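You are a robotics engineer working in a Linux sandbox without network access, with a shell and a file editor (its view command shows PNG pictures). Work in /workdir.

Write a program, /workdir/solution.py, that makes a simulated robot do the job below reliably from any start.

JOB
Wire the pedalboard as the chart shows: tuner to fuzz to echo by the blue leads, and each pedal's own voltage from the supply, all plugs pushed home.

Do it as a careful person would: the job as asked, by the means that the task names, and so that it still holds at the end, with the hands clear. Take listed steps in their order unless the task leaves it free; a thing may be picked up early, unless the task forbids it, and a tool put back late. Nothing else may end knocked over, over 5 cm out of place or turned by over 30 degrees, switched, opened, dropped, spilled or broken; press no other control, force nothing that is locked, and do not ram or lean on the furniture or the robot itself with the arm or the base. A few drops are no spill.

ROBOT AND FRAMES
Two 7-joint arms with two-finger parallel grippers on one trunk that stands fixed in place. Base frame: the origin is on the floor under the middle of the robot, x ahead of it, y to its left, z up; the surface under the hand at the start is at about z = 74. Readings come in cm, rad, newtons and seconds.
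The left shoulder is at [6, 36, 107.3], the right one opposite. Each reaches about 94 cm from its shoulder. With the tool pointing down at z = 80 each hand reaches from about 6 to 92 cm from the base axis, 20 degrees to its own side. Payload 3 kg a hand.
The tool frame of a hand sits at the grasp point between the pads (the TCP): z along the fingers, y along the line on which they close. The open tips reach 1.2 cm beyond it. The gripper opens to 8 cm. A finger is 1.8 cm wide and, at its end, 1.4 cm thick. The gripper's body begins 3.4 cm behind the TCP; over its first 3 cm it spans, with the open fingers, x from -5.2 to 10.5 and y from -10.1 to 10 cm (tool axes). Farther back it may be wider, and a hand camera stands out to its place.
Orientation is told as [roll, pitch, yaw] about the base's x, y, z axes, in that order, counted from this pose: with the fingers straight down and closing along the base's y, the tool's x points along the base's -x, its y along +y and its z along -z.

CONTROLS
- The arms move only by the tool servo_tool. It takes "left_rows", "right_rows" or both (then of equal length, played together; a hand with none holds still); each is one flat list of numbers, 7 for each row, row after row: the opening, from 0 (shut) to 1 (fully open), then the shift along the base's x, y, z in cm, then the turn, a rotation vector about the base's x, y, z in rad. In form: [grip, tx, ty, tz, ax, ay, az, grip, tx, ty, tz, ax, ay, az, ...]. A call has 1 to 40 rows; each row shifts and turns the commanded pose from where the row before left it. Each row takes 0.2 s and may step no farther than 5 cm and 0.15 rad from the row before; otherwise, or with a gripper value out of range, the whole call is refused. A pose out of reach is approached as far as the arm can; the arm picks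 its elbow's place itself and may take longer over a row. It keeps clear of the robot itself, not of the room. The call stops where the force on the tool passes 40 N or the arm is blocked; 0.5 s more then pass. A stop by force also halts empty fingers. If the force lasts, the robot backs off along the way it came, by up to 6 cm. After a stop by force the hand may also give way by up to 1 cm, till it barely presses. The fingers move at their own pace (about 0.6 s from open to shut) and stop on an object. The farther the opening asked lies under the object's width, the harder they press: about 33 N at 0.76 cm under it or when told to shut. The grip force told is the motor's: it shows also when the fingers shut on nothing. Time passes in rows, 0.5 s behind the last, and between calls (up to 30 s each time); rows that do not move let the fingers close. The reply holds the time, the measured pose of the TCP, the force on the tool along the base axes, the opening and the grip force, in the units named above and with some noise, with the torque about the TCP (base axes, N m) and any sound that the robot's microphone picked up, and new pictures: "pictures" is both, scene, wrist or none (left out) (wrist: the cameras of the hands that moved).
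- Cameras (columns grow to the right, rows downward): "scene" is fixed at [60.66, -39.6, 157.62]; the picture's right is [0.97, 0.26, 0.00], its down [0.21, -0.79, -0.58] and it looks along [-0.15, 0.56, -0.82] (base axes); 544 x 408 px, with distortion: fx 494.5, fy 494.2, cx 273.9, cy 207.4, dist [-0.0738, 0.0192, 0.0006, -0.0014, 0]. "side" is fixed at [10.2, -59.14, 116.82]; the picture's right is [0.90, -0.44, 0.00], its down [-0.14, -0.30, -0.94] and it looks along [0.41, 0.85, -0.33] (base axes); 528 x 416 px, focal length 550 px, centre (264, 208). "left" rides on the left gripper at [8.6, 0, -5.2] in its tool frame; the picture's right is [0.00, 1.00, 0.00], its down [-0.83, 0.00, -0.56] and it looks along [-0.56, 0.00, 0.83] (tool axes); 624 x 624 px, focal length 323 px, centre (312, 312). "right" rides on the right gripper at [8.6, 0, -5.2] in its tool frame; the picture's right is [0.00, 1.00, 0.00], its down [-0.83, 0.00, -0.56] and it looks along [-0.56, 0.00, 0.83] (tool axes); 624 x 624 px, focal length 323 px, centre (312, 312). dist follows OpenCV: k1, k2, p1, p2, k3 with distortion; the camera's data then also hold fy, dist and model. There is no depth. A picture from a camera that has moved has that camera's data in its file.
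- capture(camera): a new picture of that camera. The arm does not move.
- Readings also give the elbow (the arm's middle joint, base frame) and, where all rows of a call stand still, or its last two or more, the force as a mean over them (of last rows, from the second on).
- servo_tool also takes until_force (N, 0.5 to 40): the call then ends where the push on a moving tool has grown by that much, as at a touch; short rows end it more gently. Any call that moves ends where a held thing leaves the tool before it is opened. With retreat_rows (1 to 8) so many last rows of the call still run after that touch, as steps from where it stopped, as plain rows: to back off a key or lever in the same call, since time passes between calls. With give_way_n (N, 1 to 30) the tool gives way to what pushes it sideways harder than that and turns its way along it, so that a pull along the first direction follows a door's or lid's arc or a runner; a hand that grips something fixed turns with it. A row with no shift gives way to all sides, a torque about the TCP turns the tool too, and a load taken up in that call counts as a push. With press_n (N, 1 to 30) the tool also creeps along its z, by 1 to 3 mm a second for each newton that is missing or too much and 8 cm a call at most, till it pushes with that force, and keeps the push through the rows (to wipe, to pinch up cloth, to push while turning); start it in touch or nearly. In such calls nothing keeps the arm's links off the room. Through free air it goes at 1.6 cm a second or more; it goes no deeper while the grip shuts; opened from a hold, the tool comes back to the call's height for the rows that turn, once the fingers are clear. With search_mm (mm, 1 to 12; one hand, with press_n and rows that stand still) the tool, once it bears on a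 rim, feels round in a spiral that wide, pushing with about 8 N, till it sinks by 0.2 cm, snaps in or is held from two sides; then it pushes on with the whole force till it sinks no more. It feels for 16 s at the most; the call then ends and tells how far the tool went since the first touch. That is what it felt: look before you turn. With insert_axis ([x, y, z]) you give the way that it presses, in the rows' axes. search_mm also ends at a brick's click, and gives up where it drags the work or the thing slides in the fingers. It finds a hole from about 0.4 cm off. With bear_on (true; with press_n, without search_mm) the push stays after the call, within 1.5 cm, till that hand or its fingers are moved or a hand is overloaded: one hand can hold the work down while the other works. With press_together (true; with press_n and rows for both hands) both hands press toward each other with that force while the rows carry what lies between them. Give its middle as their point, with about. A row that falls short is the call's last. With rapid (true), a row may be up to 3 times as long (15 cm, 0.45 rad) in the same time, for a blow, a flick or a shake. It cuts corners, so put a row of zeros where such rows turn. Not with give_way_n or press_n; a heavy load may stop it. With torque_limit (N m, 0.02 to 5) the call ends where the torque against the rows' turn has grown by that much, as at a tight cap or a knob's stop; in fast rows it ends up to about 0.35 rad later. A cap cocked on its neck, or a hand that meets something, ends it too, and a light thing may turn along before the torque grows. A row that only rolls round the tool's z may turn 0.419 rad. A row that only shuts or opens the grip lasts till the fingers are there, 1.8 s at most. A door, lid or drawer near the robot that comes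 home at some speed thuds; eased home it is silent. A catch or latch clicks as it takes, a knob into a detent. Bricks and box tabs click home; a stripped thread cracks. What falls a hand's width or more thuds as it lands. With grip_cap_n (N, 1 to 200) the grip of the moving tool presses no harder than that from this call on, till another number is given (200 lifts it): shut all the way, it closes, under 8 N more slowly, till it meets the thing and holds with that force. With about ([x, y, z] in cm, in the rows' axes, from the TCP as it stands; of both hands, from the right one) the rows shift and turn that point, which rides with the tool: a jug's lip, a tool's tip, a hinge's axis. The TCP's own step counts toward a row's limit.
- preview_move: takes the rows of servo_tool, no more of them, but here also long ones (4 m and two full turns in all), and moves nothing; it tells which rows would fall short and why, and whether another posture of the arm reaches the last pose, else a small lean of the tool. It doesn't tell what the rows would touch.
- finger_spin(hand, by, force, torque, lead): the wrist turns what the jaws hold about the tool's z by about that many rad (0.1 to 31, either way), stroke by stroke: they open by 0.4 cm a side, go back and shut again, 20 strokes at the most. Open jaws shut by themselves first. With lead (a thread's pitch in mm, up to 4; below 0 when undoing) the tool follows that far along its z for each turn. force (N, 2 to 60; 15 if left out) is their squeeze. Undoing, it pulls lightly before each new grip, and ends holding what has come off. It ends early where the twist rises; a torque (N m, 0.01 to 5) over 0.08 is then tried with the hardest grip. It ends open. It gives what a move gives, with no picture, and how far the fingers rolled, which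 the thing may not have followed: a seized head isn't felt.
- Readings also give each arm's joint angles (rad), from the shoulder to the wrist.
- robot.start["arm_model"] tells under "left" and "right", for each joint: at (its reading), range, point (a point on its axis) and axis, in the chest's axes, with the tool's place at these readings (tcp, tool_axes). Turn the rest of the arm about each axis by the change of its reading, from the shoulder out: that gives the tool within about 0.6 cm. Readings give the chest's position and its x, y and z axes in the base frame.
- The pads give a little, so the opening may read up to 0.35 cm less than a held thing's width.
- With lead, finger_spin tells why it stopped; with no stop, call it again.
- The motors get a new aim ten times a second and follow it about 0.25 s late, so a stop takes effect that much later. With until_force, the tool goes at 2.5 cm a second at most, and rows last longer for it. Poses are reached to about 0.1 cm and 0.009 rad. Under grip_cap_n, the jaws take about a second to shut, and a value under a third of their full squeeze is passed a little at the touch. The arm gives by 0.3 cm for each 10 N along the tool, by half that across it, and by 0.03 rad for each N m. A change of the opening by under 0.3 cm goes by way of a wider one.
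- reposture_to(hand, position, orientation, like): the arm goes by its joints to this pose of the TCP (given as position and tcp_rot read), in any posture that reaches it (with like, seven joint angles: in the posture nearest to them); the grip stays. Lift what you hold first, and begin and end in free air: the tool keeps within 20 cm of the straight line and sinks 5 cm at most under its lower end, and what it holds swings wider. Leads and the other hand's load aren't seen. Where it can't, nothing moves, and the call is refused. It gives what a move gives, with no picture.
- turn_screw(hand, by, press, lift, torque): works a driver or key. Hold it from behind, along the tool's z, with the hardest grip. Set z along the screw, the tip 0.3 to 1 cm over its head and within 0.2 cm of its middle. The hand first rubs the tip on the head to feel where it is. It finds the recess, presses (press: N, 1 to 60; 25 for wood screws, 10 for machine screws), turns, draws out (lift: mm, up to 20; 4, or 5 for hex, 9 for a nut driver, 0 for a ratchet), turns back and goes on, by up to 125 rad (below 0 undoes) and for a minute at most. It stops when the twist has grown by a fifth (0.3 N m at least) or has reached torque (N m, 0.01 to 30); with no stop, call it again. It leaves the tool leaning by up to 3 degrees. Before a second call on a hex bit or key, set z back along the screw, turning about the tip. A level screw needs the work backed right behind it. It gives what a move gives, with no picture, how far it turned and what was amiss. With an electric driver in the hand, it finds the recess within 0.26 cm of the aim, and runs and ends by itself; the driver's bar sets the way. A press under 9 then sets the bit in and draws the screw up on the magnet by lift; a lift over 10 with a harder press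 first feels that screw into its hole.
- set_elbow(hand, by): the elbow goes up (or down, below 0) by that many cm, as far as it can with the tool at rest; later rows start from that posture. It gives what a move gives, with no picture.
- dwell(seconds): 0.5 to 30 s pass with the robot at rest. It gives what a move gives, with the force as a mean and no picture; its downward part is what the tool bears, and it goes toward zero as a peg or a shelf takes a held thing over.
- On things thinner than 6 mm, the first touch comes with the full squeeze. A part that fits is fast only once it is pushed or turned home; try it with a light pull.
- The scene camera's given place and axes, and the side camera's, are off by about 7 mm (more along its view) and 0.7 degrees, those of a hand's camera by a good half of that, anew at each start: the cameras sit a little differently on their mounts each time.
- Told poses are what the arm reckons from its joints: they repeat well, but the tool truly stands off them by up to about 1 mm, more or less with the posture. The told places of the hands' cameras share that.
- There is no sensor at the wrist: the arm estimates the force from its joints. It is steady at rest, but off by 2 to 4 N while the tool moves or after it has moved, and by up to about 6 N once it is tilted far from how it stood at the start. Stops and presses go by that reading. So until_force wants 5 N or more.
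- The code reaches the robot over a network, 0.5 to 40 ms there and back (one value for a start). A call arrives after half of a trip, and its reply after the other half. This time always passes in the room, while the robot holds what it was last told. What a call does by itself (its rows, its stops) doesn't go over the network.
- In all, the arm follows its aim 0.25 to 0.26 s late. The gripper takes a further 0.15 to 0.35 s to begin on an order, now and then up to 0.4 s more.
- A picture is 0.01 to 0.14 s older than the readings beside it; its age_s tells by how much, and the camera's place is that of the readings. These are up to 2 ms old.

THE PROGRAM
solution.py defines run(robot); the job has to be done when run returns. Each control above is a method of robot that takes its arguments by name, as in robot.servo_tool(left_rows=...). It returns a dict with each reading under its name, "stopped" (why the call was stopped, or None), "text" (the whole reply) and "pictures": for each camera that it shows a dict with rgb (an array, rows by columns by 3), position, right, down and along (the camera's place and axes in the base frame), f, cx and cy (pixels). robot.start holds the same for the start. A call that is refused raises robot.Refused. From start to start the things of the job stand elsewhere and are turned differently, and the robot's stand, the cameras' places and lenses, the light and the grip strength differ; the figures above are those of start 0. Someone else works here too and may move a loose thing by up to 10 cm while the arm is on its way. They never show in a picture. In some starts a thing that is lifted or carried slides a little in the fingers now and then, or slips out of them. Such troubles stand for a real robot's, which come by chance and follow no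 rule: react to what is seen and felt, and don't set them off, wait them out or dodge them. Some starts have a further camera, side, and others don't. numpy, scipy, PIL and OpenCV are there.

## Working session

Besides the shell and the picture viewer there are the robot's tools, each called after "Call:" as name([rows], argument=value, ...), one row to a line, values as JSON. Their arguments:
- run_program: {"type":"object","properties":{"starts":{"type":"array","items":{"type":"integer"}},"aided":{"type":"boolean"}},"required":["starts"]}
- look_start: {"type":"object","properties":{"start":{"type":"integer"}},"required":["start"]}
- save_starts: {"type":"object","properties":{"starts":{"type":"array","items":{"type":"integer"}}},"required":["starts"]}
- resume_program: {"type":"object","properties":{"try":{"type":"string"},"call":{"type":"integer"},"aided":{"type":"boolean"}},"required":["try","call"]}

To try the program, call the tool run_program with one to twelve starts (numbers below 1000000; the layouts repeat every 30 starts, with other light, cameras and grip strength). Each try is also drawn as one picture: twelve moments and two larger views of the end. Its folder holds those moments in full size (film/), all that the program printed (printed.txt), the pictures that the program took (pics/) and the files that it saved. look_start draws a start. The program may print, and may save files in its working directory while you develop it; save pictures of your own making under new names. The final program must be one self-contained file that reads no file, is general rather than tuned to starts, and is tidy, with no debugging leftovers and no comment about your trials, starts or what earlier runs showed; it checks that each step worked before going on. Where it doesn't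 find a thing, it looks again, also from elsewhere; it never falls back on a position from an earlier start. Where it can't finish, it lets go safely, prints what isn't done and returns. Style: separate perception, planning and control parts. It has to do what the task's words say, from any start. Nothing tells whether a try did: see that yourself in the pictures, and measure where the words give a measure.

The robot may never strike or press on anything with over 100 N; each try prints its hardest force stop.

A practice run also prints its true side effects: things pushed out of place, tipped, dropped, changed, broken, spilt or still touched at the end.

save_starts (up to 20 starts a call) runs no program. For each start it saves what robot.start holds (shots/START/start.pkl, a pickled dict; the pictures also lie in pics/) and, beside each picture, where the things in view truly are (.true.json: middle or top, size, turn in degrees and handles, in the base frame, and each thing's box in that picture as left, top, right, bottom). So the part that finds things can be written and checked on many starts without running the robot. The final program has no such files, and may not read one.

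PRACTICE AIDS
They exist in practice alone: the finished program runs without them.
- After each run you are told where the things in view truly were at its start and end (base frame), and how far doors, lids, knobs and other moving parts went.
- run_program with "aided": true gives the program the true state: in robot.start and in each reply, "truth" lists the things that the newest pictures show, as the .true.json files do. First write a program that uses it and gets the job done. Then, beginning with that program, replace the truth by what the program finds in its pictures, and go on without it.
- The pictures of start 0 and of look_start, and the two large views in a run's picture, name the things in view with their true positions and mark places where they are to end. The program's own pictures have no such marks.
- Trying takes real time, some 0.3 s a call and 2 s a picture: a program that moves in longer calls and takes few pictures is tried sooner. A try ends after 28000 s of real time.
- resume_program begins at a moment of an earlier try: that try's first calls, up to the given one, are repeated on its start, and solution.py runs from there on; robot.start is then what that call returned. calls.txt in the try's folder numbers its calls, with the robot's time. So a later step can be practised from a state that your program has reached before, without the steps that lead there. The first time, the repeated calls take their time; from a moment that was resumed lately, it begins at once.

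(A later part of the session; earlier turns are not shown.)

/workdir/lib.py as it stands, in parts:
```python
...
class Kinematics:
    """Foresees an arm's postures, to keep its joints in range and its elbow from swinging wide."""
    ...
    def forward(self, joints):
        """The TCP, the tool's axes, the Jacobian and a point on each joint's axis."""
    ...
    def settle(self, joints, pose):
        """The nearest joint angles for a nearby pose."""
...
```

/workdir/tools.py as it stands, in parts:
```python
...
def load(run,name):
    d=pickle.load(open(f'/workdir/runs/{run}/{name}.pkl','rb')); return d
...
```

View /workdir/runs/041_start211/pics/054_side.png

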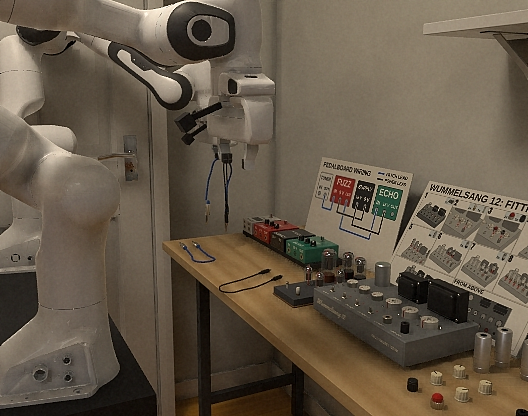

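```bash
cd /workdir && cat > tmp/elb2.py <<'EOF'
import sys; sys.path.insert(0,'/workdir')
from lib import *
import pickle
np.set_printoptions(precision=2,suppress=True,linewidth=200)
D=pickle.load(open('/workdir/tmp/elb.pkl','rb'))
s=D[0][3]; K=Kinematics(s['arm_model']['left'],np.array(s['chest position']),s['chest axes'])
print(K.rest,K.limits.T)
class P:
    def __init__(s,p,a): s.position,s.axes=p,a
rows=[]
for run,out,_,s in D[-24:]:
    K=Kinematics(s['arm_model']['left'],np.array(s['chest position']),s['chest axes'])
    for n,k,a,b in out:
        if n!='servo_tool' or 'left_rows' not in k or b['stopped'] or 'press_n' in k: continue
        R=np.reshape(k['left_rows'],(-1,7))[:,1:]
        q=np.array(a['left_joint angles']); pos,ax,_,_=K.forward(q); qs=[q]
        for r in R:
            pos=pos+r[:3]; ax=Rotation.from_rotvec(r[3:]).as_matrix()@ax; q=K.settle(q,P(pos,ax)); qs.append(q)
        q1=np.array(b['left_joint angles']); t,_,J,pts=K.forward(q1); nv=np.linalg.svd(J)[2][-1]
        if (K.forward(q1+0.01*nv)[3][3,1]-pts[3,1])<0: nv=-nv
        rows.append(dict(run=run,t=b['t'],T=b['t']-a['t'],R=R,qs=np.array(qs),q1=q1,res=nv@(q1-q),nv=nv,ey=b['left_elbow'][1],py=K.forward(q)[3][3,1],ay=pts[3,1],y0=a['left_elbow'][1],uf='until_force' in k))
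pickle.dump((rows,D[0][3]),open('/workdir/tmp/elb2.pkl','wb'))
print(len(rows),'model point vs reading',np.mean([r['ey']-r['ay'] for r in rows]),np.std([r['ey']-r['ay'] for r in rows]))
e=np.array([r['ay']-r['py'] for r in rows]); print(np.percentile(e,[0,1,5,50,95,99,100]))
for r in sorted(rows,key=lambda r:r['py']-r['ay'])[:25]: print(r['run'],r['t'],'T%.1f n%d'%(r['T'],len(r['R'])),r['uf'],'y0 %.1f pred %.1f act %.1f res %.2f'%(r['y0'],r['py'],r['ay'],r['res']),r['R'].sum(0),r['qs'][0],r['q1'])
EOF
time python tmp/elb2.py
```

```text
[ 0.09 -0.43  0.13  2.51  0.06  1.06  0.18] [[-2.86 -1.73 -2.86  0.1  -2.86 -0.58 -3.65]
 [ 2.86  1.73  2.86  3.04  2.86  3.12  2.08]]
4200 model point vs reading 0.00670943196492741 0.03487582160506844
[-18.56  -1.15  -0.33  -0.     0.22   0.37   1.39]
038_start171 165.6 T1.1 n3 False y0 36.5 pred 24.7 act 26.1 res 0.12 [-10.49   3.09   5.     0.01   0.11   0.  ] [-0.63  0.21  1.04  2.23 -0.22  0.85  0.49] [-0.57 -0.4   0.95  2.45  0.4   1.11  0.03]
038_start158 272.2 T4.4 n19 False y0 34.8 pred 35.1 act 36.0 res 0.20 [-14.5   -3.07 -31.98   0.    -0.     0.  ] [-0.02 -0.25  0.14  2.27  0.05  0.87 -0.03] [-0.02  0.23  0.04  2.65 -1.68 -0.01  1.57]
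038_start171 196.9 T1.6 n5 False y0 33.4 pred 27.2 act 28.0 res 0.09 [-9.75 16.31  4.95  0.01  0.1  -0.  ] [-0.21  0.4   0.88  2.   -0.34  0.95  0.78] [-0.46 -0.35  0.84  2.46  0.34  1.09  0.08]
038_start171 732.3 T2.5 n10 False y0 27.2 pred 38.2 act 39.0 res 0.05 [-13.69  29.64  23.89   0.01   0.25   0.07] [ 0.43  0.33  0.19  2.28 -0.55  0.37  1.03] [ 0.17 -0.76 -0.04  2.65 -0.02  1.24  0.15]
037_start128 433.8 T2.3 n9 False y0 29.5 pred 35.3 act 36.0 res 0.05 [-19.13  23.95  23.93   0.02   0.25   0.12] [ 0.26  0.36  0.22  2.25 -0.48  0.34  0.77] [ 0.04 -0.76  0.07  2.65  0.06  1.25  0.07]
037_start143 451.8 T2.7 n11 False y0 25.3 pred 37.2 act 37.9 res 0.04 [-27.51  30.54  24.01  -0.     0.25  -0.  ] [ 0.4   0.6   0.14  1.82 -0.4   0.54  0.84] [ 0.12 -0.76  0.    2.65  0.01  1.24  0.12]
038_start175 448.6 T2.7 n11 False y0 24.2 pred 38.4 act 38.9 res 0.04 [-25.74  33.11  23.91   0.02   0.25   0.09] [ 0.46  0.59  0.12  1.84 -0.37  0.51  0.77] [ 0.17 -0.76 -0.04  2.65 -0.02  1.25  0.14]
038_start171 92.9 T2.4 n7 False y0 33.0 pred 33.0 act 33.5 res 0.06 [ 6.7  -0.39 -1.64  0.    0.01  0.  ] [ 0.07  0.22  0.24  2.69 -0.24  0.23  0.47] [ 0.03  0.39  0.24  2.47 -0.28  0.3   0.46]
037_start140 373.7 T2.5 n10 False y0 27.2 pred 37.5 act 38.0 res 0.03 [-21.05  27.28  24.03  -0.     0.26  -0.04] [ 0.38  0.43  0.15  2.11 -0.48  0.43  0.98] [ 0.13 -0.76 -0.    2.65  0.    1.25  0.12]
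038_start179 422.2 T2.1 n8 False y0 19.3 pred 27.0 act 27.6 res 0.04 [-6.37 30.61 -9.13  0.05 -0.31 -0.  ] [ 0.79  0.83 -0.56  1.21  0.45  1.27  0.37] [ 0.62  0.48 -0.58  2.16  0.56  0.37 -0.23]
037_start126 86.3 T2.5 n7 False y0 32.9 pred 32.9 act 33.4 res 0.05 [ 6.88 -0.15 -1.82 -0.01 -0.03  0.01] [ 0.04  0.3   0.29  2.56 -0.3   0.31  0.58] [ 0.02  0.46  0.27  2.35 -0.36  0.34  0.58]
038_start153 30.3 T1.5 n4 False y0 36.9 pred 36.2 act 36.7 res 0.07 [-0.95 -4.99 -6.96  0.    0.01 -0.02] [-0.17  0.16  0.16  2.48 -0.05  0.5   1.48] [-0.13  0.34  0.2   2.48 -0.19  0.34  1.67]
037_start120 240.2 T4.3 n19 True y0 19.3 pred 23.7 act 24.2 res 0.03 [ 0.    0.    9.04  0.   -0.   -0.  ] [-1.87 -0.51  2.17  2.24  0.67  0.72 -0.32] [-1.64 -0.31  1.9   2.23  0.4   0.85 -0.15]
037_start131 321.1 T1.5 n4 False y0 21.5 pred 27.3 act 27.8 res 0.07 [-10.85  -6.26   4.9    0.01   0.11  -0.  ] [ 1.09  0.51 -0.93  1.9   0.49  1.02 -0.11] [ 1.41  0.17 -1.03  2.1   0.22  1.11  0.22]
037_start128 195.9 T2.1 n6 False y0 38.2 pred 33.7 act 34.2 res 0.06 [ 5.97 -0.63 -0.8   0.01  0.11  0.  ] [-0.21  0.37  0.22  2.59  0.63 -0.07 -0.77] [ 0.14  0.46 -0.15  2.36  0.44  0.2  -0.53]
037_start147 379.4 T6.6 n11 False y0 24.5 pred 37.9 act 38.4 res 0.03 [-20.86  34.12  23.92  -0.01   0.25  -0.03] [ 0.47  0.52  0.17  1.96 -0.48  0.53  1.04] [ 0.14 -0.76 -0.02  2.65 -0.01  1.24  0.13]
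037_start143 29.0 T1.6 n4 False y0 35.1 pred 33.5 act 33.9 res 0.06 [-0.73 -4.92 -6.9  -0.    0.   -0.  ] [-0.02  0.22  0.15  2.39 -0.07  0.54  1.61] [ 0.03  0.4   0.18  2.36 -0.18  0.39  1.79]
037_start143 391.0 T3.9 n17 False y0 35.7 pred 35.9 act 36.4 res 0.06 [ -5.46  -1.69 -31.97   0.    -0.     0.  ] [-0.1   0.04  0.15  1.86 -0.01  1.24  0.06] [-0.08  0.41  0.15  2.31 -0.14  0.43  0.19]
037_start147 324.4 T2.5 n8 False y0 28.0 pred 28.3 act 28.7 res 0.03 [ 8.65  0.13 -1.42 -0.01  0.06 -0.01] [ 0.29  0.44  0.27  2.29 -0.29  0.44  0.83] [ 0.2   0.64  0.3   1.97 -0.26  0.62  0.68]
037_start143 301.4 T4.4 n19 False y0 34.6 pred 33.6 act 34.0 res 0.08 [-13.97  -4.9  -31.97   0.     0.01   0.  ] [-0.2   0.1   0.45  1.8  -0.04  1.25  0.26] [-0.08  0.34  0.42  2.47 -0.39  0.38  0.69]
037_start120 241.7 T1.5 n3 False y0 24.3 pred 24.7 act 25.2 res 0.04 [-10.71  -5.38   4.89   0.02   0.14   0.  ] [-1.64 -0.31  1.9   2.23  0.4   0.85 -0.15] [-0.78 -0.34  1.19  2.34  0.39  1.12  0.01]
038_start158 192.8 T1.6 n6 False y0 31.5 pred 33.9 act 34.3 res 0.07 [ 7.86  6.22 -0.74  0.    0.   -0.  ] [ 0.14  0.21  0.31  2.68 -0.25  0.27  0.57] [-0.04  0.32  0.29  2.52 -0.28  0.33  0.39]
037_start147 85.3 T1.3 n4 False y0 33.2 pred 33.1 act 33.5 res 0.05 [-0.03  0.06 -6.65 -0.   -0.   -0.  ] [-0.08  0.18  0.48  2.48 -0.17  0.52  0.58] [-0.04  0.37  0.4   2.45 -0.39  0.37  0.73]
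037_start131 170.6 T4.3 n19 True y0 34.1 pred 35.4 act 35.9 res 0.06 [0.   0.   9.01 0.   0.   0.  ] [ 0.12 -0.12  0.18  2.86  0.05  0.4   1.61] [ 0.18 -0.4   0.12  2.8   0.06  0.74  1.6 ]
038_start209 32.1 T1.5 n4 False y0 27.4 pred 22.6 act 23.0 res 0.05 [  3.03  -0.49 -14.05   0.    -0.15  -0.17] [ 0.94  0.27 -0.71  1.92  0.25  1.17  0.28] [ 0.83  0.52 -0.56  2.01  0.41  0.72  0.01]
real	0m10.360s
user	0m10.415s
sys	0m0.084s
```

```bash
cd /workdir && ls && wc -l src/*.py && cat src/e_kinematics.py && cat src/g_arm.py
```

```text
ba.py
ba2.py
build.py
coarse.py
data.py
dev.py
dev_survey.py
devkit.py
ev.py
explore_lib.py
fin.py
firsts.py
kin_test.py
lib.py
pics
plot_layouts.py
rect.py
rect2.py
resume.py
rp.py
runs
shots
show.py
solution.py
src
start0
t1.py
t10.py
t11.py
t12.py
t13.py
t2.py
t3.py
t4.py
t5.py
t6.py
t7.py
t8.py
t9.py
tmp
tools.py
tr.py
v.py
x_common.py
x_data.py
x_land.py
x_land16.py
x_landb.py
x_pow.py
x_same.py
x_swing.py
   149 src/a_facts.py
   167 src/b_board.py
   403 src/c_table.py
   118 src/d_outline.py
    87 src/e_kinematics.py
   252 src/f_grasp.py
   138 src/f_moves.py
   361 src/f_outlook.py
   110 src/g_arm.py
   556 src/h_job.py
  2341 total
# ======================================================================================
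# Planning: the arm's posture
# ======================================================================================

def glide(start, end, step, turn, eased=False):
    """Poses from `start` to `end`, at most `step` and `turn` apart."""
    count = max(np.linalg.norm(end.position - start.position) / step,
                np.hypot(end.yaw - start.yaw, end.tilt - start.tilt) / turn)
    count = max(1, int(np.ceil(count * (1.5 if eased else 1))))
    shares = np.arange(1, count + 1) / count
    return [start.toward(end, share) for share in (shares ** 2 * (3 - 2 * shares) if eased else shares)]


class Kinematics:
    """Foresees an arm's postures, to keep its joints in range and its elbow from swinging wide."""
    ELBOW_OUT = {1: 2.0, -1: 12.0}     # beyond the left shoulder, where a wall may be close, and beyond the right
    LONGEST = 70.5        # from shoulder to wrist

    def __init__(self, model, chest, chest_axes):
        frame = np.array(chest_axes).T
        self.rest, self.limits = np.array(model["at"]), np.array(model["range"])
        self.axes = np.array(model["axis"]) @ frame.T
        self.axes /= np.linalg.norm(self.axes, axis=1, keepdims=True)
        self.points = np.array(model["point"]) @ frame.T + chest
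        self.tcp = frame @ model["tcp"] + chest
        self.tool = frame @ np.array(model["tool_axes"]).T
        self.shoulder = self.points[1] * [1, 1, 0] + chest[2] * UP
        self.wrist = (self.points[4] - self.tcp) @ self.tool
        self.outward = np.sign(self.shoulder[1])

    def forward(self, joints):
        """The TCP, the tool's axes, the Jacobian and a point on each joint's axis."""
        rotation, shift, axes, points = np.eye(3), np.zeros(3), [], []
        turns = Rotation.from_rotvec(self.axes * (joints - self.rest)[:, None]).as_matrix()
        for axis, point, turn in zip(self.axes, self.points, turns):
            axes.append(rotation @ axis)
            points.append(rotation @ point + shift)
            shift, rotation = shift + rotation @ (point - turn @ point), rotation @ turn
        tcp, axes, points = rotation @ self.tcp + shift, np.array(axes), np.array(points)
        return tcp, rotation @ self.tool, np.r_[np.cross(axes, tcp - points).T, axes.T], points

    def settle(self, joints, pose):
        """The nearest joint angles for a nearby pose."""
        for _ in range(5):
            tcp, axes, jacobian, _ = self.forward(joints)
            error = np.r_[pose.position - tcp, Rotation.from_matrix(pose.axes @ axes.T).as_rotvec()]
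            step = np.linalg.lstsq(jacobian, error, rcond=None)[0]
            joints = joints + step
            if abs(step).max() < 0.04:
                break
        return joints

    def too_far(self, pose):
        """Whether the wrist, which stands off the tool's axis, is out of reach whichever way it stands."""
        shoulder = (self.shoulder - pose.position) @ pose.axes
        return np.hypot(np.hypot(*shoulder[:2]) - np.hypot(*self.wrist[:2]), shoulder[2] - self.wrist[2]) > self.LONGEST

    def follows(self, joints, start, poses):
        """Whether the arm gets through these poses from this posture."""
        for end in poses:
            for pose in glide(start, end, 8.0, 0.4):
                joints = self.settle(joints, pose)
                tcp, _, _, points = self.forward(joints)
                if ((joints < self.limits[:, 0] + 0.04).any() or (joints > self.limits[:, 1] - 0.04).any()
                        or np.linalg.norm(tcp - pose.position) > 0.3
                        or np.linalg.norm(points[4] - self.shoulder) > self.LONGEST
                        or (points[3, 1] - self.shoulder[1]) * self.outward > self.ELBOW_OUT[self.outward]):
                    return False
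            start = end
        return True

    def swung(self, joints, pose, sense):
        """The posture with the elbow a little farther in (sense 1) or out (-1)."""
        idle = 0.25 * np.linalg.svd(self.forward(joints)[2])[2][-1]
        return min((self.settle(joints + way * idle, pose) for way in (1, -1)),
                   key=lambda option: sense * self.outward * self.forward(option)[3][3, 1])

    def posture_for(self, joints, start, poses):
        """The posture at `start`, as near the present one as may be, that gets through the poses."""
        if self.follows(joints, start, poses):
            return joints
        options = {1: joints, -1: joints}
        for _, sense in product(range(6), (1, -1)):
            options[sense] = self.swung(options[sense], start, sense)
            if self.follows(options[sense], start, poses):
                return options[sense]
        return None
# ======================================================================================
# Control: one arm
# ======================================================================================

class Arm:
    """Moves one hand. Both arms share `readings`, the robot's newest reply, and the `sounds` heard lately."""
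    ROW_TIME, MOST_ROWS = 0.2, 40
    PARKS = {"left": (38.0, 32.0), "right": (34.0, -42.0)}
    HAND_ROOM = 15.0              # from the line along which the parked hand opens

    def __init__(self, robot, side, readings, sounds):
        self.robot, self.side, self.readings, self.sounds = robot, side, readings, sounds
        self.kinematics = Kinematics(readings["arm_model"][side], np.array(readings["chest position"]),
                                     readings["chest axes"])
        self.asked_opening = FULL_OPENING
        self.mount, self.calibrated = np.zeros(6), False

    def read(self, name):
        return np.array(self.readings[f"{self.side}_{name}"], float)

    @property
    def pose(self):
        _, pitch, yaw = self.read("tcp_rot")
        return Pose(self.read("position"), yaw, -pitch)

    @property
    def opening(self):
        return float(self.read("opening"))

    def note(self, reply):
        self.readings.update(reply)
        self.sounds.update(sound for sound in ("snap", "pop") if sound in str(reply.get("heard", "")))

    def look(self):
        self.note(self.robot.capture(camera=self.side))
        return View(self.readings["pictures"][self.side], self.mount, self.opening)

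    def send(self, steps, **options):
        """Run rows of shift and turn; returns why they were stopped, or None."""
        rows = [float(value) for step in steps for value in (self.asked_opening / FULL_OPENING, *step)]
        self.note(self.robot.servo_tool(**{f"{self.side}_rows": rows}, **options))
        return self.readings["stopped"]

    def try_move(self, *poses, speed=22.0, turn_rate=0.7, eased=False, **options):
        """Go through these poses; returns why the arm was stopped, or None."""
        start, steps = self.pose, []
        position = start.position
        axes = Rotation.from_euler("xyz", self.read("tcp_rot")).as_matrix() * [-1, 1, -1]
        for end in poses:
            for pose in glide(start, end, speed * self.ROW_TIME, turn_rate * self.ROW_TIME, eased):
                steps.append([*(pose.position - position), *Rotation.from_matrix(pose.axes @ axes.T).as_rotvec()])
                position, axes = pose.position, pose.axes
            start = end
        for first in range(0, len(steps), self.MOST_ROWS):
            if self.send(steps[first:first + self.MOST_ROWS], **options):
                break
        return self.readings["stopped"]

    def move(self, *poses, within=1.0, **options):
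        stopped = self.try_move(*poses, **options)
        if stopped or np.linalg.norm(self.pose.position - poses[-1].position) > within:
            raise Trouble(f"the {self.side} hand did not get there: {stopped or 'out of reach'}")

    def set_opening(self, opening):
        self.asked_opening = opening
        self.send([[0.0] * 6])

    def barred(self, pose):
        """Whether this pose is plainly out of reach, or too near where the other hand is parked."""
        hand = pose.position - [[0.0], [15.0]] * pose.axes[:, 2]
        x, y = abs(hand[:, :2] - self.PARKS["right" if self.side == "left" else "left"]).T
        return self.kinematics.too_far(pose) or np.hypot(x, np.maximum(y - 10.0, 0)).min() < self.HAND_ROOM

    def posture_for(self, poses):
        if any(map(self.barred, poses)):
            return None
        return self.kinematics.posture_for(self.read("joint angles"), self.pose, poses)

    def reaches(self, *poses):
        return self.posture_for(poses) is not None

    def prepare(self, *poses):
        """In free air, swing the elbow to where it suits all of these poses."""
        joints = self.posture_for(poses)
        if joints is None:
            raise Trouble(f"the {self.side} arm has no posture for this move")
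        if abs(joints - self.read("joint angles")).max() > 0.01:
            self.reposture(self.read("position"), self.read("tcp_rot"), joints)

    def reposture(self, position, orientation, joints):
        self.note(self.robot.reposture_to(hand=self.side, position=position.tolist(),
                                          orientation=orientation.tolist(), like=joints.tolist()))

    def travel(self, pose):
        """Go to a pose through free air. An arm that has wound itself up first goes back to its resting posture.

        Where no change of posture is to be had, the arm finds its own way.
        """
        rest = np.array([42.0, 16.0 * self.kinematics.outward, TABLE + 37.0])
        with suppress(Trouble, self.robot.Refused):
            if not self.reaches(pose):
                self.try_move(self.pose.at_height(TABLE + 32.0))
                self.reposture(rest, STILL, self.kinematics.rest)
            self.prepare(pose)
        self.move(pose)

    def park(self):
        """Go up and aside, out of the other arm's way."""
        self.asked_opening = FULL_OPENING
        self.travel(Pose(np.array([*self.PARKS[self.side], TABLE + 37.0]), 0.0))
```

```bash
cd /workdir && cat src/h_job.py
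```

```text
# ======================================================================================
# Control: the job
# ======================================================================================

Choice = namedtuple("Choice", "cost arm grasp move")


class Job:
    MOST_STEPS = 50
    LOOKOUTS = (45, 20), (55, 5), (60, 28), (45, -10)      # x and y of where the hand looks out for the board
    SURVEYS = (0.0, 12.0), (14.0, 14.0), (-14.0, 14.0)     # side and out of where it looks over the table
    SETTLING = 4.0                # seconds till a hanging lead has caught up with the hand
    PROUD = 0.27                  # a plug that stands out so much farther than its neighbours is not home

    def __init__(self, robot):
        self.robot, self.readings, self.sounds = robot, dict(robot.start), set()
        self.left, self.right = (Arm(robot, side, self.readings, self.sounds) for side in ("left", "right"))
        self.arm = self.left
        self.board = self.room = None
        self.board_doubted = False
        self.filled = []          # sockets with a plug in them, the latest last
        self.unsure = {}          # of these, the ones whose plug may not be home, and by how much
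        self.waiting = {}         # the loose leads but the one in work, each with the scene that showed it last
        self.memory = Memory()
        self.landing = None, 0.0  # the socket and the side of the latest landing
        self.undoing = None       # the wire that is being taken out again
        self.troubles = 0
        self.put_back = None      # where the lead in the hand may be laid down

    def run(self):
        for _ in range(self.MOST_STEPS):
            try:
                if self.next_step():
                    print("The pedalboard is wired.")
                    return
            except (Trouble, self.robot.Refused, ValueError) as trouble:    # a fit with no data raises the last
                print("Trouble:", trouble)
                self.troubles += 1
                self.let_go()
        undone = [f"{left.name} to {right.name}" for left, right in self.open_wires()]
        undone += [f"pushing home the plug in {socket.name}" for socket in self.unsure]
        print("Not done:", ", ".join(undone) or "the last check that all plugs are home")

    def next_step(self):
        """Do the next piece of the work; returns whether the job is done."""
        begun = [wire for wire in self.open_wires() if set(wire) & set(self.filled)]
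        if self.room is None:
            self.find_board()
        elif "pop" in self.sounds:
            print("A plug was heard to come out.")
            self.sounds.clear()
            self.inspect()
        elif self.unsure:
            self.reseat(*self.unsure.popitem())
        elif begun:
            self.finish_wire(begun[0])
        elif self.open_wires():
            self.begin_wire()
        elif self.inspect():
            self.arm.park()
            return True
        return False

    def open_wires(self):
        return [wire for wire in CHART if not set(wire) <= set(self.filled)]

    # ---- Looking ----

    def use(self, arm):
        if arm is not self.arm:
            self.arm.park()
            self.arm = arm
        if not arm.calibrated:
            self.calibrate()

    def overlook(self, side, out):
        self.arm.asked_opening = FULL_OPENING
        self.arm.travel(Pose(self.board.point(side, out, TABLE + 27.0), self.board.yaw, -0.15))
        return self.arm.look()

    def find_board(self):
        """Find the board, at first roughly and then by its sockets, and map the table around it."""
        self.right.park()
        self.arm = self.left
        first_views = [View(picture) for picture in self.robot.start["pictures"].values()]
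        self.board = None if self.troubles else search_board(first_views)
        for x, y in np.roll(self.LOOKOUTS, self.troubles, 0):
            if self.board is None:
                self.left.travel(Pose(np.array([x, y, HANG_HEIGHT]), 0.0))
                scene = View(self.robot.capture(camera="scene")["pictures"]["scene"])
                self.board = search_board([self.left.look(), scene])
        if self.board is None:
            raise Trouble("the pedalboard is nowhere to be seen")
        views = [self.overlook(side, 12.0) for side in (12.0, 0.0, -12.0)]
        self.board = search_board(views, self.board) or self.board
        self.calibrate()
        self.room = Room([view.with_mount(self.left.mount) for view in views], self.board)

    def calibrate(self):
        """Look at the sockets from several sides, to learn how the hand's camera sits."""
        arm, board, views = self.arm, self.board, []
        stands = [(-13, 13, 15, 0.45, 0.25), (-3, 13, 14, -0.4, 0.25), (0, 8, 12, 0, 0),
                  (3, 13, 14, 0.4, 0.25), (13, 13, 15, -0.45, 0.25)]
        if arm is self.right:
            stands = [(-24, 13, 15, 0.5, 0.25), (-18, 9, 13, 0.0, 0.1), (-12, 13, 14, -0.3, 0.25),
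                      (-12, 12, 13, 0.5, 0.25), (-6, 12, 14, 0.1, 0.25)]
        for side, out, height, turn, tilt in stands:
            pose = Pose(board.point(side, out, TABLE + height), board.yaw + turn, tilt)
            if arm.reaches(pose):
                arm.travel(pose)
                views.append(arm.look())
        doubt = [1.0, 1.0, 0.05, 0.05] if arm is self.left else [0.1, 0.1, 0.05, 0.004]
        empty = [socket for socket in SOCKETS.values() if socket not in self.filled]
        board, mount, agreeing = fit_sockets(views, board, empty, arm.mount, doubt,
                                             [0.4, 0.4, 0.5, 0.008, 0.008, 0.008], 1.0)
        if len(agreeing) < 4:
            raise Trouble(f"the {arm.side} camera does not find the sockets")
        arm.mount, arm.calibrated = mount, True
        if arm is self.left:
            self.board = board

    def check_board(self, view):
        """Find the board anew if this overview shows it elsewhere; returns an overview to go by."""
        rough = search_board([view], self.board)
        if rough and (np.linalg.norm(rough.origin - self.board.origin) > 2.0 or abs(rough.yaw - self.board.yaw) > 0.08):
            print("The board has moved.")
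            self.board = rough
        elif not self.board_doubted:
            return view
        self.board_doubted = False
        try:
            self.calibrate()
        except Trouble:
            self.room = None
            raise
        return self.overlook(*self.SURVEYS[0])

    def scene(self, view, around, margin, least=LIKELY_PLUG):
        ground = Ground(view, self.board, Grid.around(around.reshape(-1, 3), margin, 10))
        plugs = [plug for kind in (PATCH, POWER) for plug in find_plugs(ground, self.room, kind, least)]
        return Scene(self.board, self.room, ground, plugs, frozenset(self.filled))

    def surveys(self):
        """Scenes of the whole table, each from another stand."""
        self.use(self.left)
        for side, out in self.SURVEYS:
            view = self.check_board(self.overlook(side + 3.0 * np.sin(2.0 * self.troubles), out))
            yield self.scene(view, self.board.point([-38, 38], [[0], [30]], 0), 1.0)

    def watch(self, socket):
        """A view of the plug in this socket from above."""
        poses = [watch_pose(self.board, socket)]
        self.use(self.left if self.left.reaches(*poses) else self.right)
        self.arm.asked_opening = FULL_OPENING
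        self.arm.travel(*poses)
        return self.arm.look()

    def inspect(self):
        """Look at every plug from close by; returns whether all are home."""
        sockets = sorted(self.filled, key=lambda socket: -socket.side)
        views = {socket: self.watch(socket) for socket in sockets}
        gaps = {socket: seat_gap([views[near] for near in sockets if abs(near.side - socket.side) < 6.0],
                                 self.board, socket) for socket in sockets}
        for socket, gap in gaps.items():
            around = sorted(sockets, key=lambda other: abs(other.side - socket.side))[1:4]
            if gap - min(np.median([gaps[other] for other in around] or 0.0), 0.3) > self.PROUD:
                self.unsure[socket] = gap
        return not self.unsure

    # ---- Choosing what to do next ----

    def choose(self, options, arms=None):
        """Of (cost, grasp, move) options the cheapest that an arm can do, as a Choice; or None."""
        price = cache(self.memory.price)
        ranked = sorted((Choice(cost + price(grasp) + 0.8 * (arm is self.right), arm, grasp, move)
                         for cost, grasp, move in options if price(grasp) < FAIR_GRASP + LEEWAY
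                         for arm in arms or (self.left, self.right)), key=lambda choice: choice.cost)
        failures = Counter()
        for choice in ranked:
            _, arm, grasp, move = choice
            tries = (arm, grasp), (arm, grasp, getattr(move, "socket", None)), (arm, move)
            if max(failures[key] for key in tries) < 6:
                poses = move.poses(self.board, grasp.pose)
                if not arm.reaches(*poses[:2]):
                    failures[arm, grasp] += 6
                elif arm.reaches(*poses):
                    return choice
                elif not any(map(arm.barred, poses)):
                    failures.update(tries[1:])
        return None

    def sight_leads(self):
        """Each loose lead, with the survey that shows it best."""
        kinds, found, scenes = Counter(wire[0].kind for wire in self.open_wires()), {}, []
        for scene in self.surveys():
            scenes.append(scene)
            found.update({lead: scene for lead in scene.loose_leads()})
            leads = distinct_leads(sorted(found, key=lambda lead: -lead.clearness), kinds)
            if sum(len(lead.plugs) == 2 and lead.clearness > CLEAR_LEAD for lead in leads) == kinds.total():
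                break
        for scene, kind in product(scenes, kinds):
            missing = sum(lead.kind is kind for lead in leads) < kinds[kind]
            if missing and (lead := find_by_bend(scene.ground, kind, scene.unclaimed(kind, leads))):
                found[lead] = scene
                leads.append(lead)
        if not leads:
            raise Trouble("no loose lead is to be seen")
        return {lead: replace(found[lead], lead=lead, others=frozenset(leads) - {lead}) for lead in leads}

    def decide(self, leads):
        """The lead to go on with and how, or None for how if a wire has to make way for it.

        A lead that cannot be taken well is dealt with first, as every further wire makes that harder.
        """
        memory, outlook = self.memory, Outlook(next(iter(leads.values())), leads, self.memory)
        leeway = np.interp(memory.shuffles, [1, 4], [0.0, LEEWAY])
        choices = {lead: choice for lead in leads if (choice := self.choose(outlook.moves(lead, leeway)))}
        stuck = [lead for lead in leads if lead not in choices and not (choices and outlook.waits(lead))]
        surely_stuck = [lead for lead in stuck if lead.sure or not choices]
        for lead in outlook.in_way(surely_stuck):
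            if choice := memory.shuffles < 4 and self.choose(outlook.moves(lead, stuck=surely_stuck)):
                return lead, choice
        for lead in surely_stuck:
            drag = memory.drags < 3 and self.choose(outlook.drags(lead, 0.0 if choices else LEEWAY))
            if choice := drag or self.choose(outlook.moves(lead, LEEWAY)):
                return lead, choice
        for lead in stuck:
            if choice := memory.drags < 7 and self.choose(outlook.rakes(lead)):
                return lead, choice
        for lead in surely_stuck:
            if outlook.wired and memory.undone.total() < 4 and (outlook.trapped(lead) or not choices):
                return lead, None
        if not choices:
            memory.drags = 0
            raise Trouble("no loose lead can be taken")
        return min(choices.items(), key=lambda pair: pair[1].cost)

    def begin_wire(self):
        self.waiting = self.sight_leads()
        lead, choice = self.decide(self.waiting)
        if choice is None:
            return self.unwire(wire_over(lead, self.waiting[lead], self.filled))
        scene = self.waiting.pop(lead)
        if isinstance(choice.move, Slide):
            return self.drag(lead, choice) if choice.grasp.width else self.rake(lead, choice)
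        return self.carry(scene, choice) if choice.move.plug else self.carry_by_cord(lead, choice)

    def finish_wire(self, wire):
        done, socket = sorted(wire, key=lambda socket: socket not in self.filled)
        kinds = Counter(other[0].kind for other in self.open_wires() if other is not wire)
        strangers = [plug for lead in self.waiting if lead.kind is socket.kind and lead.whole for plug in lead.plugs]
        for scene in self.surveys():
            own = None if wire is self.undoing else find_other_end(
                scene.ground, scene.plugs_of(socket.kind), seated_plug(self.board, done),
                strangers if kinds[socket.kind] else None)
            if own or wire is self.undoing:
                break
        sights = {lead: scene for lead in scene.loose_leads()
                  if len(lead.plugs) == 2 and not (own and lead.repeats(own))} | self.waiting
        self.waiting = {lead: sights[lead] for lead in distinct_leads(sights, kinds)}
        if own:
            scene, move = replace(scene, others=frozenset(self.waiting)), Carry(own.plugs[0], socket)
            if choice := self.choose((0.0, grasp, move) for grasp in plug_grasps(scene, move.plug)):
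                return self.carry(scene, choice)
        self.memory.landings.append(self.landing)
        again = wire is not self.undoing and len(self.memory.failed_landings(done)) < 2
        outlook = Outlook(replace(scene, filled=scene.filled - {done}), self.waiting, self.memory)
        choice = self.choose(outlook.withdrawals(wire, done, again))
        if choice is None:
            raise Trouble(f"the other plug of the lead in {done.name} cannot be taken")
        return self.lay_again(done, choice)

    # ---- Handling ----

    def carry(self, scene, choice):
        """Look at a plug from close by, take it, and put it into its socket or lay it down elsewhere."""
        _, arm, grasp, move = choice
        goal = move.socket.name if move.socket else "a better place"
        print(f"Taking a {move.plug.kind.name} plug to {goal} with the {arm.side} hand.")
        poses = move.poses(self.board, grasp.pose)
        overhead = (poses[0].shifted(ahead * heading(grasp.pose.yaw)) for ahead in (5.0, 2.5, 0.0))
        overhead = next((pose for pose in overhead
                         if scene.clearance(pose, grasp.opening) > 0 and arm.reaches(pose, *poses)), poses[0])
        with self.memory.trying(grasp):
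            self.approach(arm, grasp, (overhead, *poses))
            _, _, grasp, move = self.look_closely(scene, choice)
        with self.memory.trying(grasp):
            arm.prepare(*move.poses(self.board, grasp.pose))
            self.deliver(move, Hold.of(move.plug, self.take(grasp)))

    def look_closely(self, survey, choice):
        """The same choice, set right by a view from above its plug."""
        _, arm, grasp, move = choice
        scene = self.scene(arm.look(), move.plug.middle, 9.0, least=0.5)
        scene = replace(scene, lead=survey.lead, others=survey.others)
        plug = next((plug for plug in scene.plugs if plug.same_as(move.plug)), None)
        if plug is None:
            raise Trouble("the plug is not where it was seen")
        move = replace(move, plug=plug)
        options = ((0.7 * abs(other.pose.yaw - grasp.pose.yaw), other, move) for other in plug_grasps(scene, plug))
        if choice := self.choose(options, [arm]):
            return choice
        raise Trouble("there is no room for the fingers")

    def carry_by_cord(self, lead, choice):
        _, arm, grasp, move = choice
        print(f"Taking a {lead.kind.name} cord to a better place with the {arm.side} hand.")
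        with self.memory.trying(grasp):
            self.approach(arm, grasp, move.poses(self.board, grasp.pose))
            self.take(grasp)
            self.deliver(move, None)

    def drag(self, lead, choice):
        _, arm, grasp, move = choice
        print(f"Dragging a {lead.kind.name} lead into the open with the {arm.side} hand.")
        self.memory.drags += 1
        with self.memory.trying(grasp):
            self.approach(arm, grasp, move.poses(self.board, grasp.pose))
            start, self.put_back = self.take(grasp), None
            end = move.end(start).shifted(DRAG_HEIGHT * UP)
            if arm.try_move(start.toward(end, 0.2).at_height(end.position[2]), end, speed=2.5, until_force=8.0):
                self.board_doubted = True
                raise Trouble("the lead is caught or has slipped out")
            arm.set_opening(grasp.opening + 1.0)
            self.open_and_rise()

    def rake(self, lead, choice):
        """Draw the shut fingers over the table. Where they stand on the lead, they are lowered again farther on."""
        _, arm, grasp, move = choice
        print(f"Raking a {lead.kind.name} lead away from the board with the {arm.side} hand.")
        self.memory.drags += 1
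        self.memory.mishaps.append(grasp.pose)
        self.approach(arm, grasp, move.poses(self.board, grasp.pose))
        arm.move(grasp.pose.at_height(TABLE + 6.0))
        for step in range(4):
            arm.try_move(grasp.pose.shifted(step / 4 * move.shift + 0.1 * UP), speed=2.5, until_force=6.0)
            if arm.try_move(arm.pose.shifted(move.shift / 4), speed=2.5, until_force=10.0):
                self.board_doubted = True
                break
        self.open_and_rise()

    def take_plugged(self, plug, shift):
        """Take a plug that sticks in a socket, with a hand that can then shift it; returns the hand's pose."""
        slide = Slide(shift)
        choice = self.choose((0.0, socket_grasp(plug, tilt), slide) for tilt in (0.0, 0.2))
        if choice is None:
            raise Trouble("a plug in its socket is out of reach")
        self.approach(choice.arm, choice.grasp, slide.poses(self.board, choice.grasp.pose))
        return self.take(choice.grasp)

    def unwire(self, wire):
        """Draw out one plug of a finished wire; the lead is then laid aside by the other."""
        socket = max(wire, key=self.filled.index)
        print(f"Unplugging {socket.name} to make way for another lead.")
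        self.memory.undone[wire] += 1
        self.take_plugged(seated_plug(self.board, socket), -6.0 * heading(self.board.yaw))
        self.draw_out(socket)
        self.undoing, self.put_back = wire, None
        self.open_and_rise()

    def lay_again(self, socket, choice):
        """Pull a lead's only plug out again and let the lead down anew."""
        _, arm, grasp, move = choice
        print(f"Laying the lead in {socket.name} again with the {arm.side} hand.")
        self.approach(arm, grasp, move.poses(self.board, grasp.pose))
        hold = Hold.of(move.plug, self.take(grasp))
        self.draw_out(socket)
        self.undoing = None
        self.deliver(move, hold)

    def reseat(self, socket, gap):
        """Push home a plug that stands out of its socket by about `gap`; if it does not snap, put it in anew."""
        gap = seat_gap([self.watch(socket)], self.board, socket, gap)
        if gap == np.inf:
            self.filled.remove(socket)
            raise Trouble(f"the plug has come out of {socket.name}")
        print(f"Pushing the plug in {socket.name} home.")
        plug, shift = seated_plug(self.board, socket), gap * heading(self.board.yaw)
        plug = replace(plug, middle=plug.middle - shift)
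        pose = self.take_plugged(plug, shift)
        if self.push(pose.shifted(shift), plug.kind, search=False):
            return self.release(socket)
        self.draw_out(socket)
        return self.plug_in(socket, Hold.of(plug, pose))

    def approach(self, arm, grasp, poses):
        self.use(arm)
        arm.asked_opening = grasp.opening
        arm.prepare(*poses)
        arm.move(poses[0])

    def take(self, grasp):
        """Go down on a thing and shut the fingers; returns the pose in which they hold it."""
        arm, height = self.arm, grasp.pose.position[2]
        arm.asked_opening = grasp.opening
        arm.move(grasp.pose.at_height(FREE_HEIGHT), grasp.pose.at_height(max(TABLE + 6.0, height + 2.5)))
        if arm.try_move(grasp.pose, speed=2.5, eased=True, until_force=8.0):
            if arm.pose.position[2] > height + max(grasp.width / 2 - 0.1, 0.35):
                raise Trouble("something is in the way of the fingers")
            arm.try_move(arm.pose.shifted(0.08 * UP))
        arm.set_opening(0.0)
        opening = arm.opening
        if not grasp.width - 0.3 < opening < grasp.width + 0.12:
            arm.set_opening(grasp.opening)
            raise Trouble(f"the fingers shut to {opening:.2f} cm, not to {grasp.width:.2f} cm")
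        pose = arm.pose
        self.put_back = pose if height < PEDAL_BOTTOM else None
        if grasp.retreat:
            arm.try_move(pose.shifted(0.2 * UP - grasp.retreat * heading(pose.yaw)), speed=2.5, until_force=8.0)
        return pose

    def draw_out(self, socket):
        arm = self.arm
        drawn = arm.pose.shifted(-(socket.kind.tip + 1.0) * heading(arm.pose.yaw))
        if arm.try_move(drawn, speed=2.5, until_force=30.0):
            self.unsure[socket] = 0.5
            raise Trouble(f"the plug does not come out of {socket.name}")
        self.filled.remove(socket)
        self.sounds.clear()
        self.put_back = Landing(socket.side).laid(self.board, arm.pose.tilt)

    def deliver(self, move, hold):
        """Carry the held plug where it is to go. Near plugged leads, feel for a snag while lifting."""
        arm, start = self.arm, self.arm.pose
        up, down = move.route(self.board, start)
        if len(self.open_wires()) == len(CHART):
            arm.move(*up, speed=12.0, within=4.0)
        elif arm.try_move(*up, speed=2.5, until_force=8.0):
            raise Trouble("the lead is caught or has slipped out")
        if move.landing is None:
            arm.move(*down, speed=12.0)
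        else:
            self.put_back = move.landing.laid(self.board, start.tilt)
            self.landing = move.socket, move.landing.side
            arm.move(down[0], speed=14.0, turn_rate=0.6, eased=True, within=4.0)
            self.robot.dwell(seconds=self.SETTLING)
            arm.move(*down[1:], speed=10.0)
        self.memory.drags = 0
        if move.socket is None:
            self.memory.shuffles += 1
            self.put_down(wide=move.plug is None)
        else:
            self.plug_in(move.socket, hold)
            if move.landing is None:
                self.memory.shuffles, self.memory.landings = 0, []

    def sight(self, socket, hold):
        """Look over the held plug at its socket; returns how the plug is held and where the board truly is."""
        arm = self.arm
        for lower in (0.0, 0.9):
            arm.move(ready_pose(self.board, socket, hold.tilt).shifted(-lower * UP), speed=10.0)
            view = View(arm.look().picture, arm.mount)
            hold, match = measure_hold(view, arm.pose, hold)
            if match < 0.25 or not -0.25 < hold.tilt < 0.5:
                raise Trouble("the plug does not sit well in the fingers")
            tip = arm.pose.position + arm.pose.axes @ hold.middle + socket.kind.tip * heading(self.board.yaw)
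            hidden = view.cast(tip, self.board.origin[2] - 0.9)
            board, _, agreeing = fit_sockets([view], self.board, [socket], arm.mount,
                                             [0.2, 0.2, 0.2, 0.001], [0] * 6, 0.7)
            if agreeing and (lower or self.board.local(hidden)[1] > 1.0):
                return hold, board
        self.board_doubted = True
        raise Trouble(f"{socket.name} is not where it was")

    def plug_in(self, socket, hold):
        """Put the held plug into a socket. Only its snap tells that it is home."""
        arm, kind = self.arm, socket.kind
        for attempt in range(3):
            hold, board = self.sight(socket, hold)
            above, lined_up, home = way_in(board, socket, hold)
            short = -finger_room(board, home)
            if short > 0.4 * (kind.tip - kind.seated):
                raise Trouble("the plug has slid too far back in the fingers")
            arm.move(above, lined_up, speed=8.0)
            snapped = self.push(home, kind, search=attempt > 0)
            gap = (home.position - arm.pose.position) @ heading(board.yaw)
            if snapped:
                return self.release(socket)
            if short > -0.2 and abs(gap - short) < 0.4:
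                self.unsure[socket] = gap
                return self.release(socket)
            arm.move(lined_up, above, speed=5.0)
        raise Trouble(f"the plug does not go into {socket.name}")

    def push(self, home, kind, search):
        """Push the lined-up plug in, as far as the fingers allow; returns whether it snapped home.

        A plug that has gone in askew is set straight by a little lowering or raising of the hand.
        """
        arm, ahead = self.arm, heading(home.yaw)
        deepest = home.shifted(min(1.3, finger_room(self.board, home) + 0.5) * ahead)
        self.sounds.discard("snap")
        if search:
            arm.send([[0.0] * 6] * 5, press_n=kind.push - 2, search_mm=4, insert_axis=ahead.tolist())
        else:
            arm.try_move(deepest, speed=1.5, until_force=kind.push)
        start = arm.pose
        for rise in (-0.3, 0.3):
            if "snap" not in self.sounds:
                eased = start.shifted(rise * UP - 0.25 * ahead)
                further = max((deepest.position - eased.position) @ ahead, 0.3)
                arm.try_move(eased, eased.shifted(further * ahead), speed=1.5, until_force=kind.push)
        return "snap" in self.sounds

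    def release(self, socket):
        if socket not in self.filled:
            self.filled.append(socket)
        self.put_back = None
        self.open_and_rise()

    def put_down(self, wide=False):
        """Lay down what the hand holds. A cord's bend may spring up; it slips past fingers that open wide."""
        arm, place = self.arm, self.put_back
        self.put_back = None
        self.memory.laid.append(self.board.local(place.position)[0])
        arm.try_move(place.at_height(np.clip(arm.pose.position[2], TABLE + 7.0, FREE_HEIGHT)),
                     place.at_height(TABLE + 5.0), speed=10.0)
        if arm.try_move(place.shifted(0.15 * UP), speed=2.5, eased=True, until_force=7.0):
            arm.try_move(arm.pose.shifted(0.4 * UP))
        if wide:
            arm.set_opening(3.6)
        self.open_and_rise()

    def open_and_rise(self):
        """Let go and rise. If a plugged cord hangs on a finger, go down again and turn out of it."""
        arm = self.arm
        if arm.asked_opening == 0.0:
            arm.set_opening(arm.opening + 0.9)
        low = arm.pose.at_height(FREE_HEIGHT)
        if arm.pose.position[2] < FREE_HEIGHT - 0.5:
            arm.move(low, speed=10.0)
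        high = low.at_height(SHED_HEIGHT)
        if not self.filled or arm.pose.position[2] > SHED_HEIGHT - 0.5 or not arm.reaches(high):
            return
        arm.asked_opening = FULL_OPENING
        arm.prepare(high)
        for turn in (0.8, -0.8, 1.4, -1.4):
            if not arm.try_move(arm.pose.at_height(SHED_HEIGHT), speed=2.5, until_force=7.0):
                return
            print("A cord hangs on a finger.")
            self.board_doubted = True
            arm.try_move(low, replace(low, yaw=low.yaw + turn).shifted(3.0 * heading(self.board.yaw)), speed=8.0)
        raise Trouble("a cord does not come off the fingers")

    def let_go(self):
        """Lay down what the hand holds, and rise."""
        try:
            if self.put_back and self.arm.asked_opening == 0.0 and self.arm.opening > 0.2:
                self.put_down()
            self.open_and_rise()
        except (Trouble, self.robot.Refused) as trouble:
            print("Trouble while letting go:", trouble)


def run(robot):
    Job(robot).run()
```

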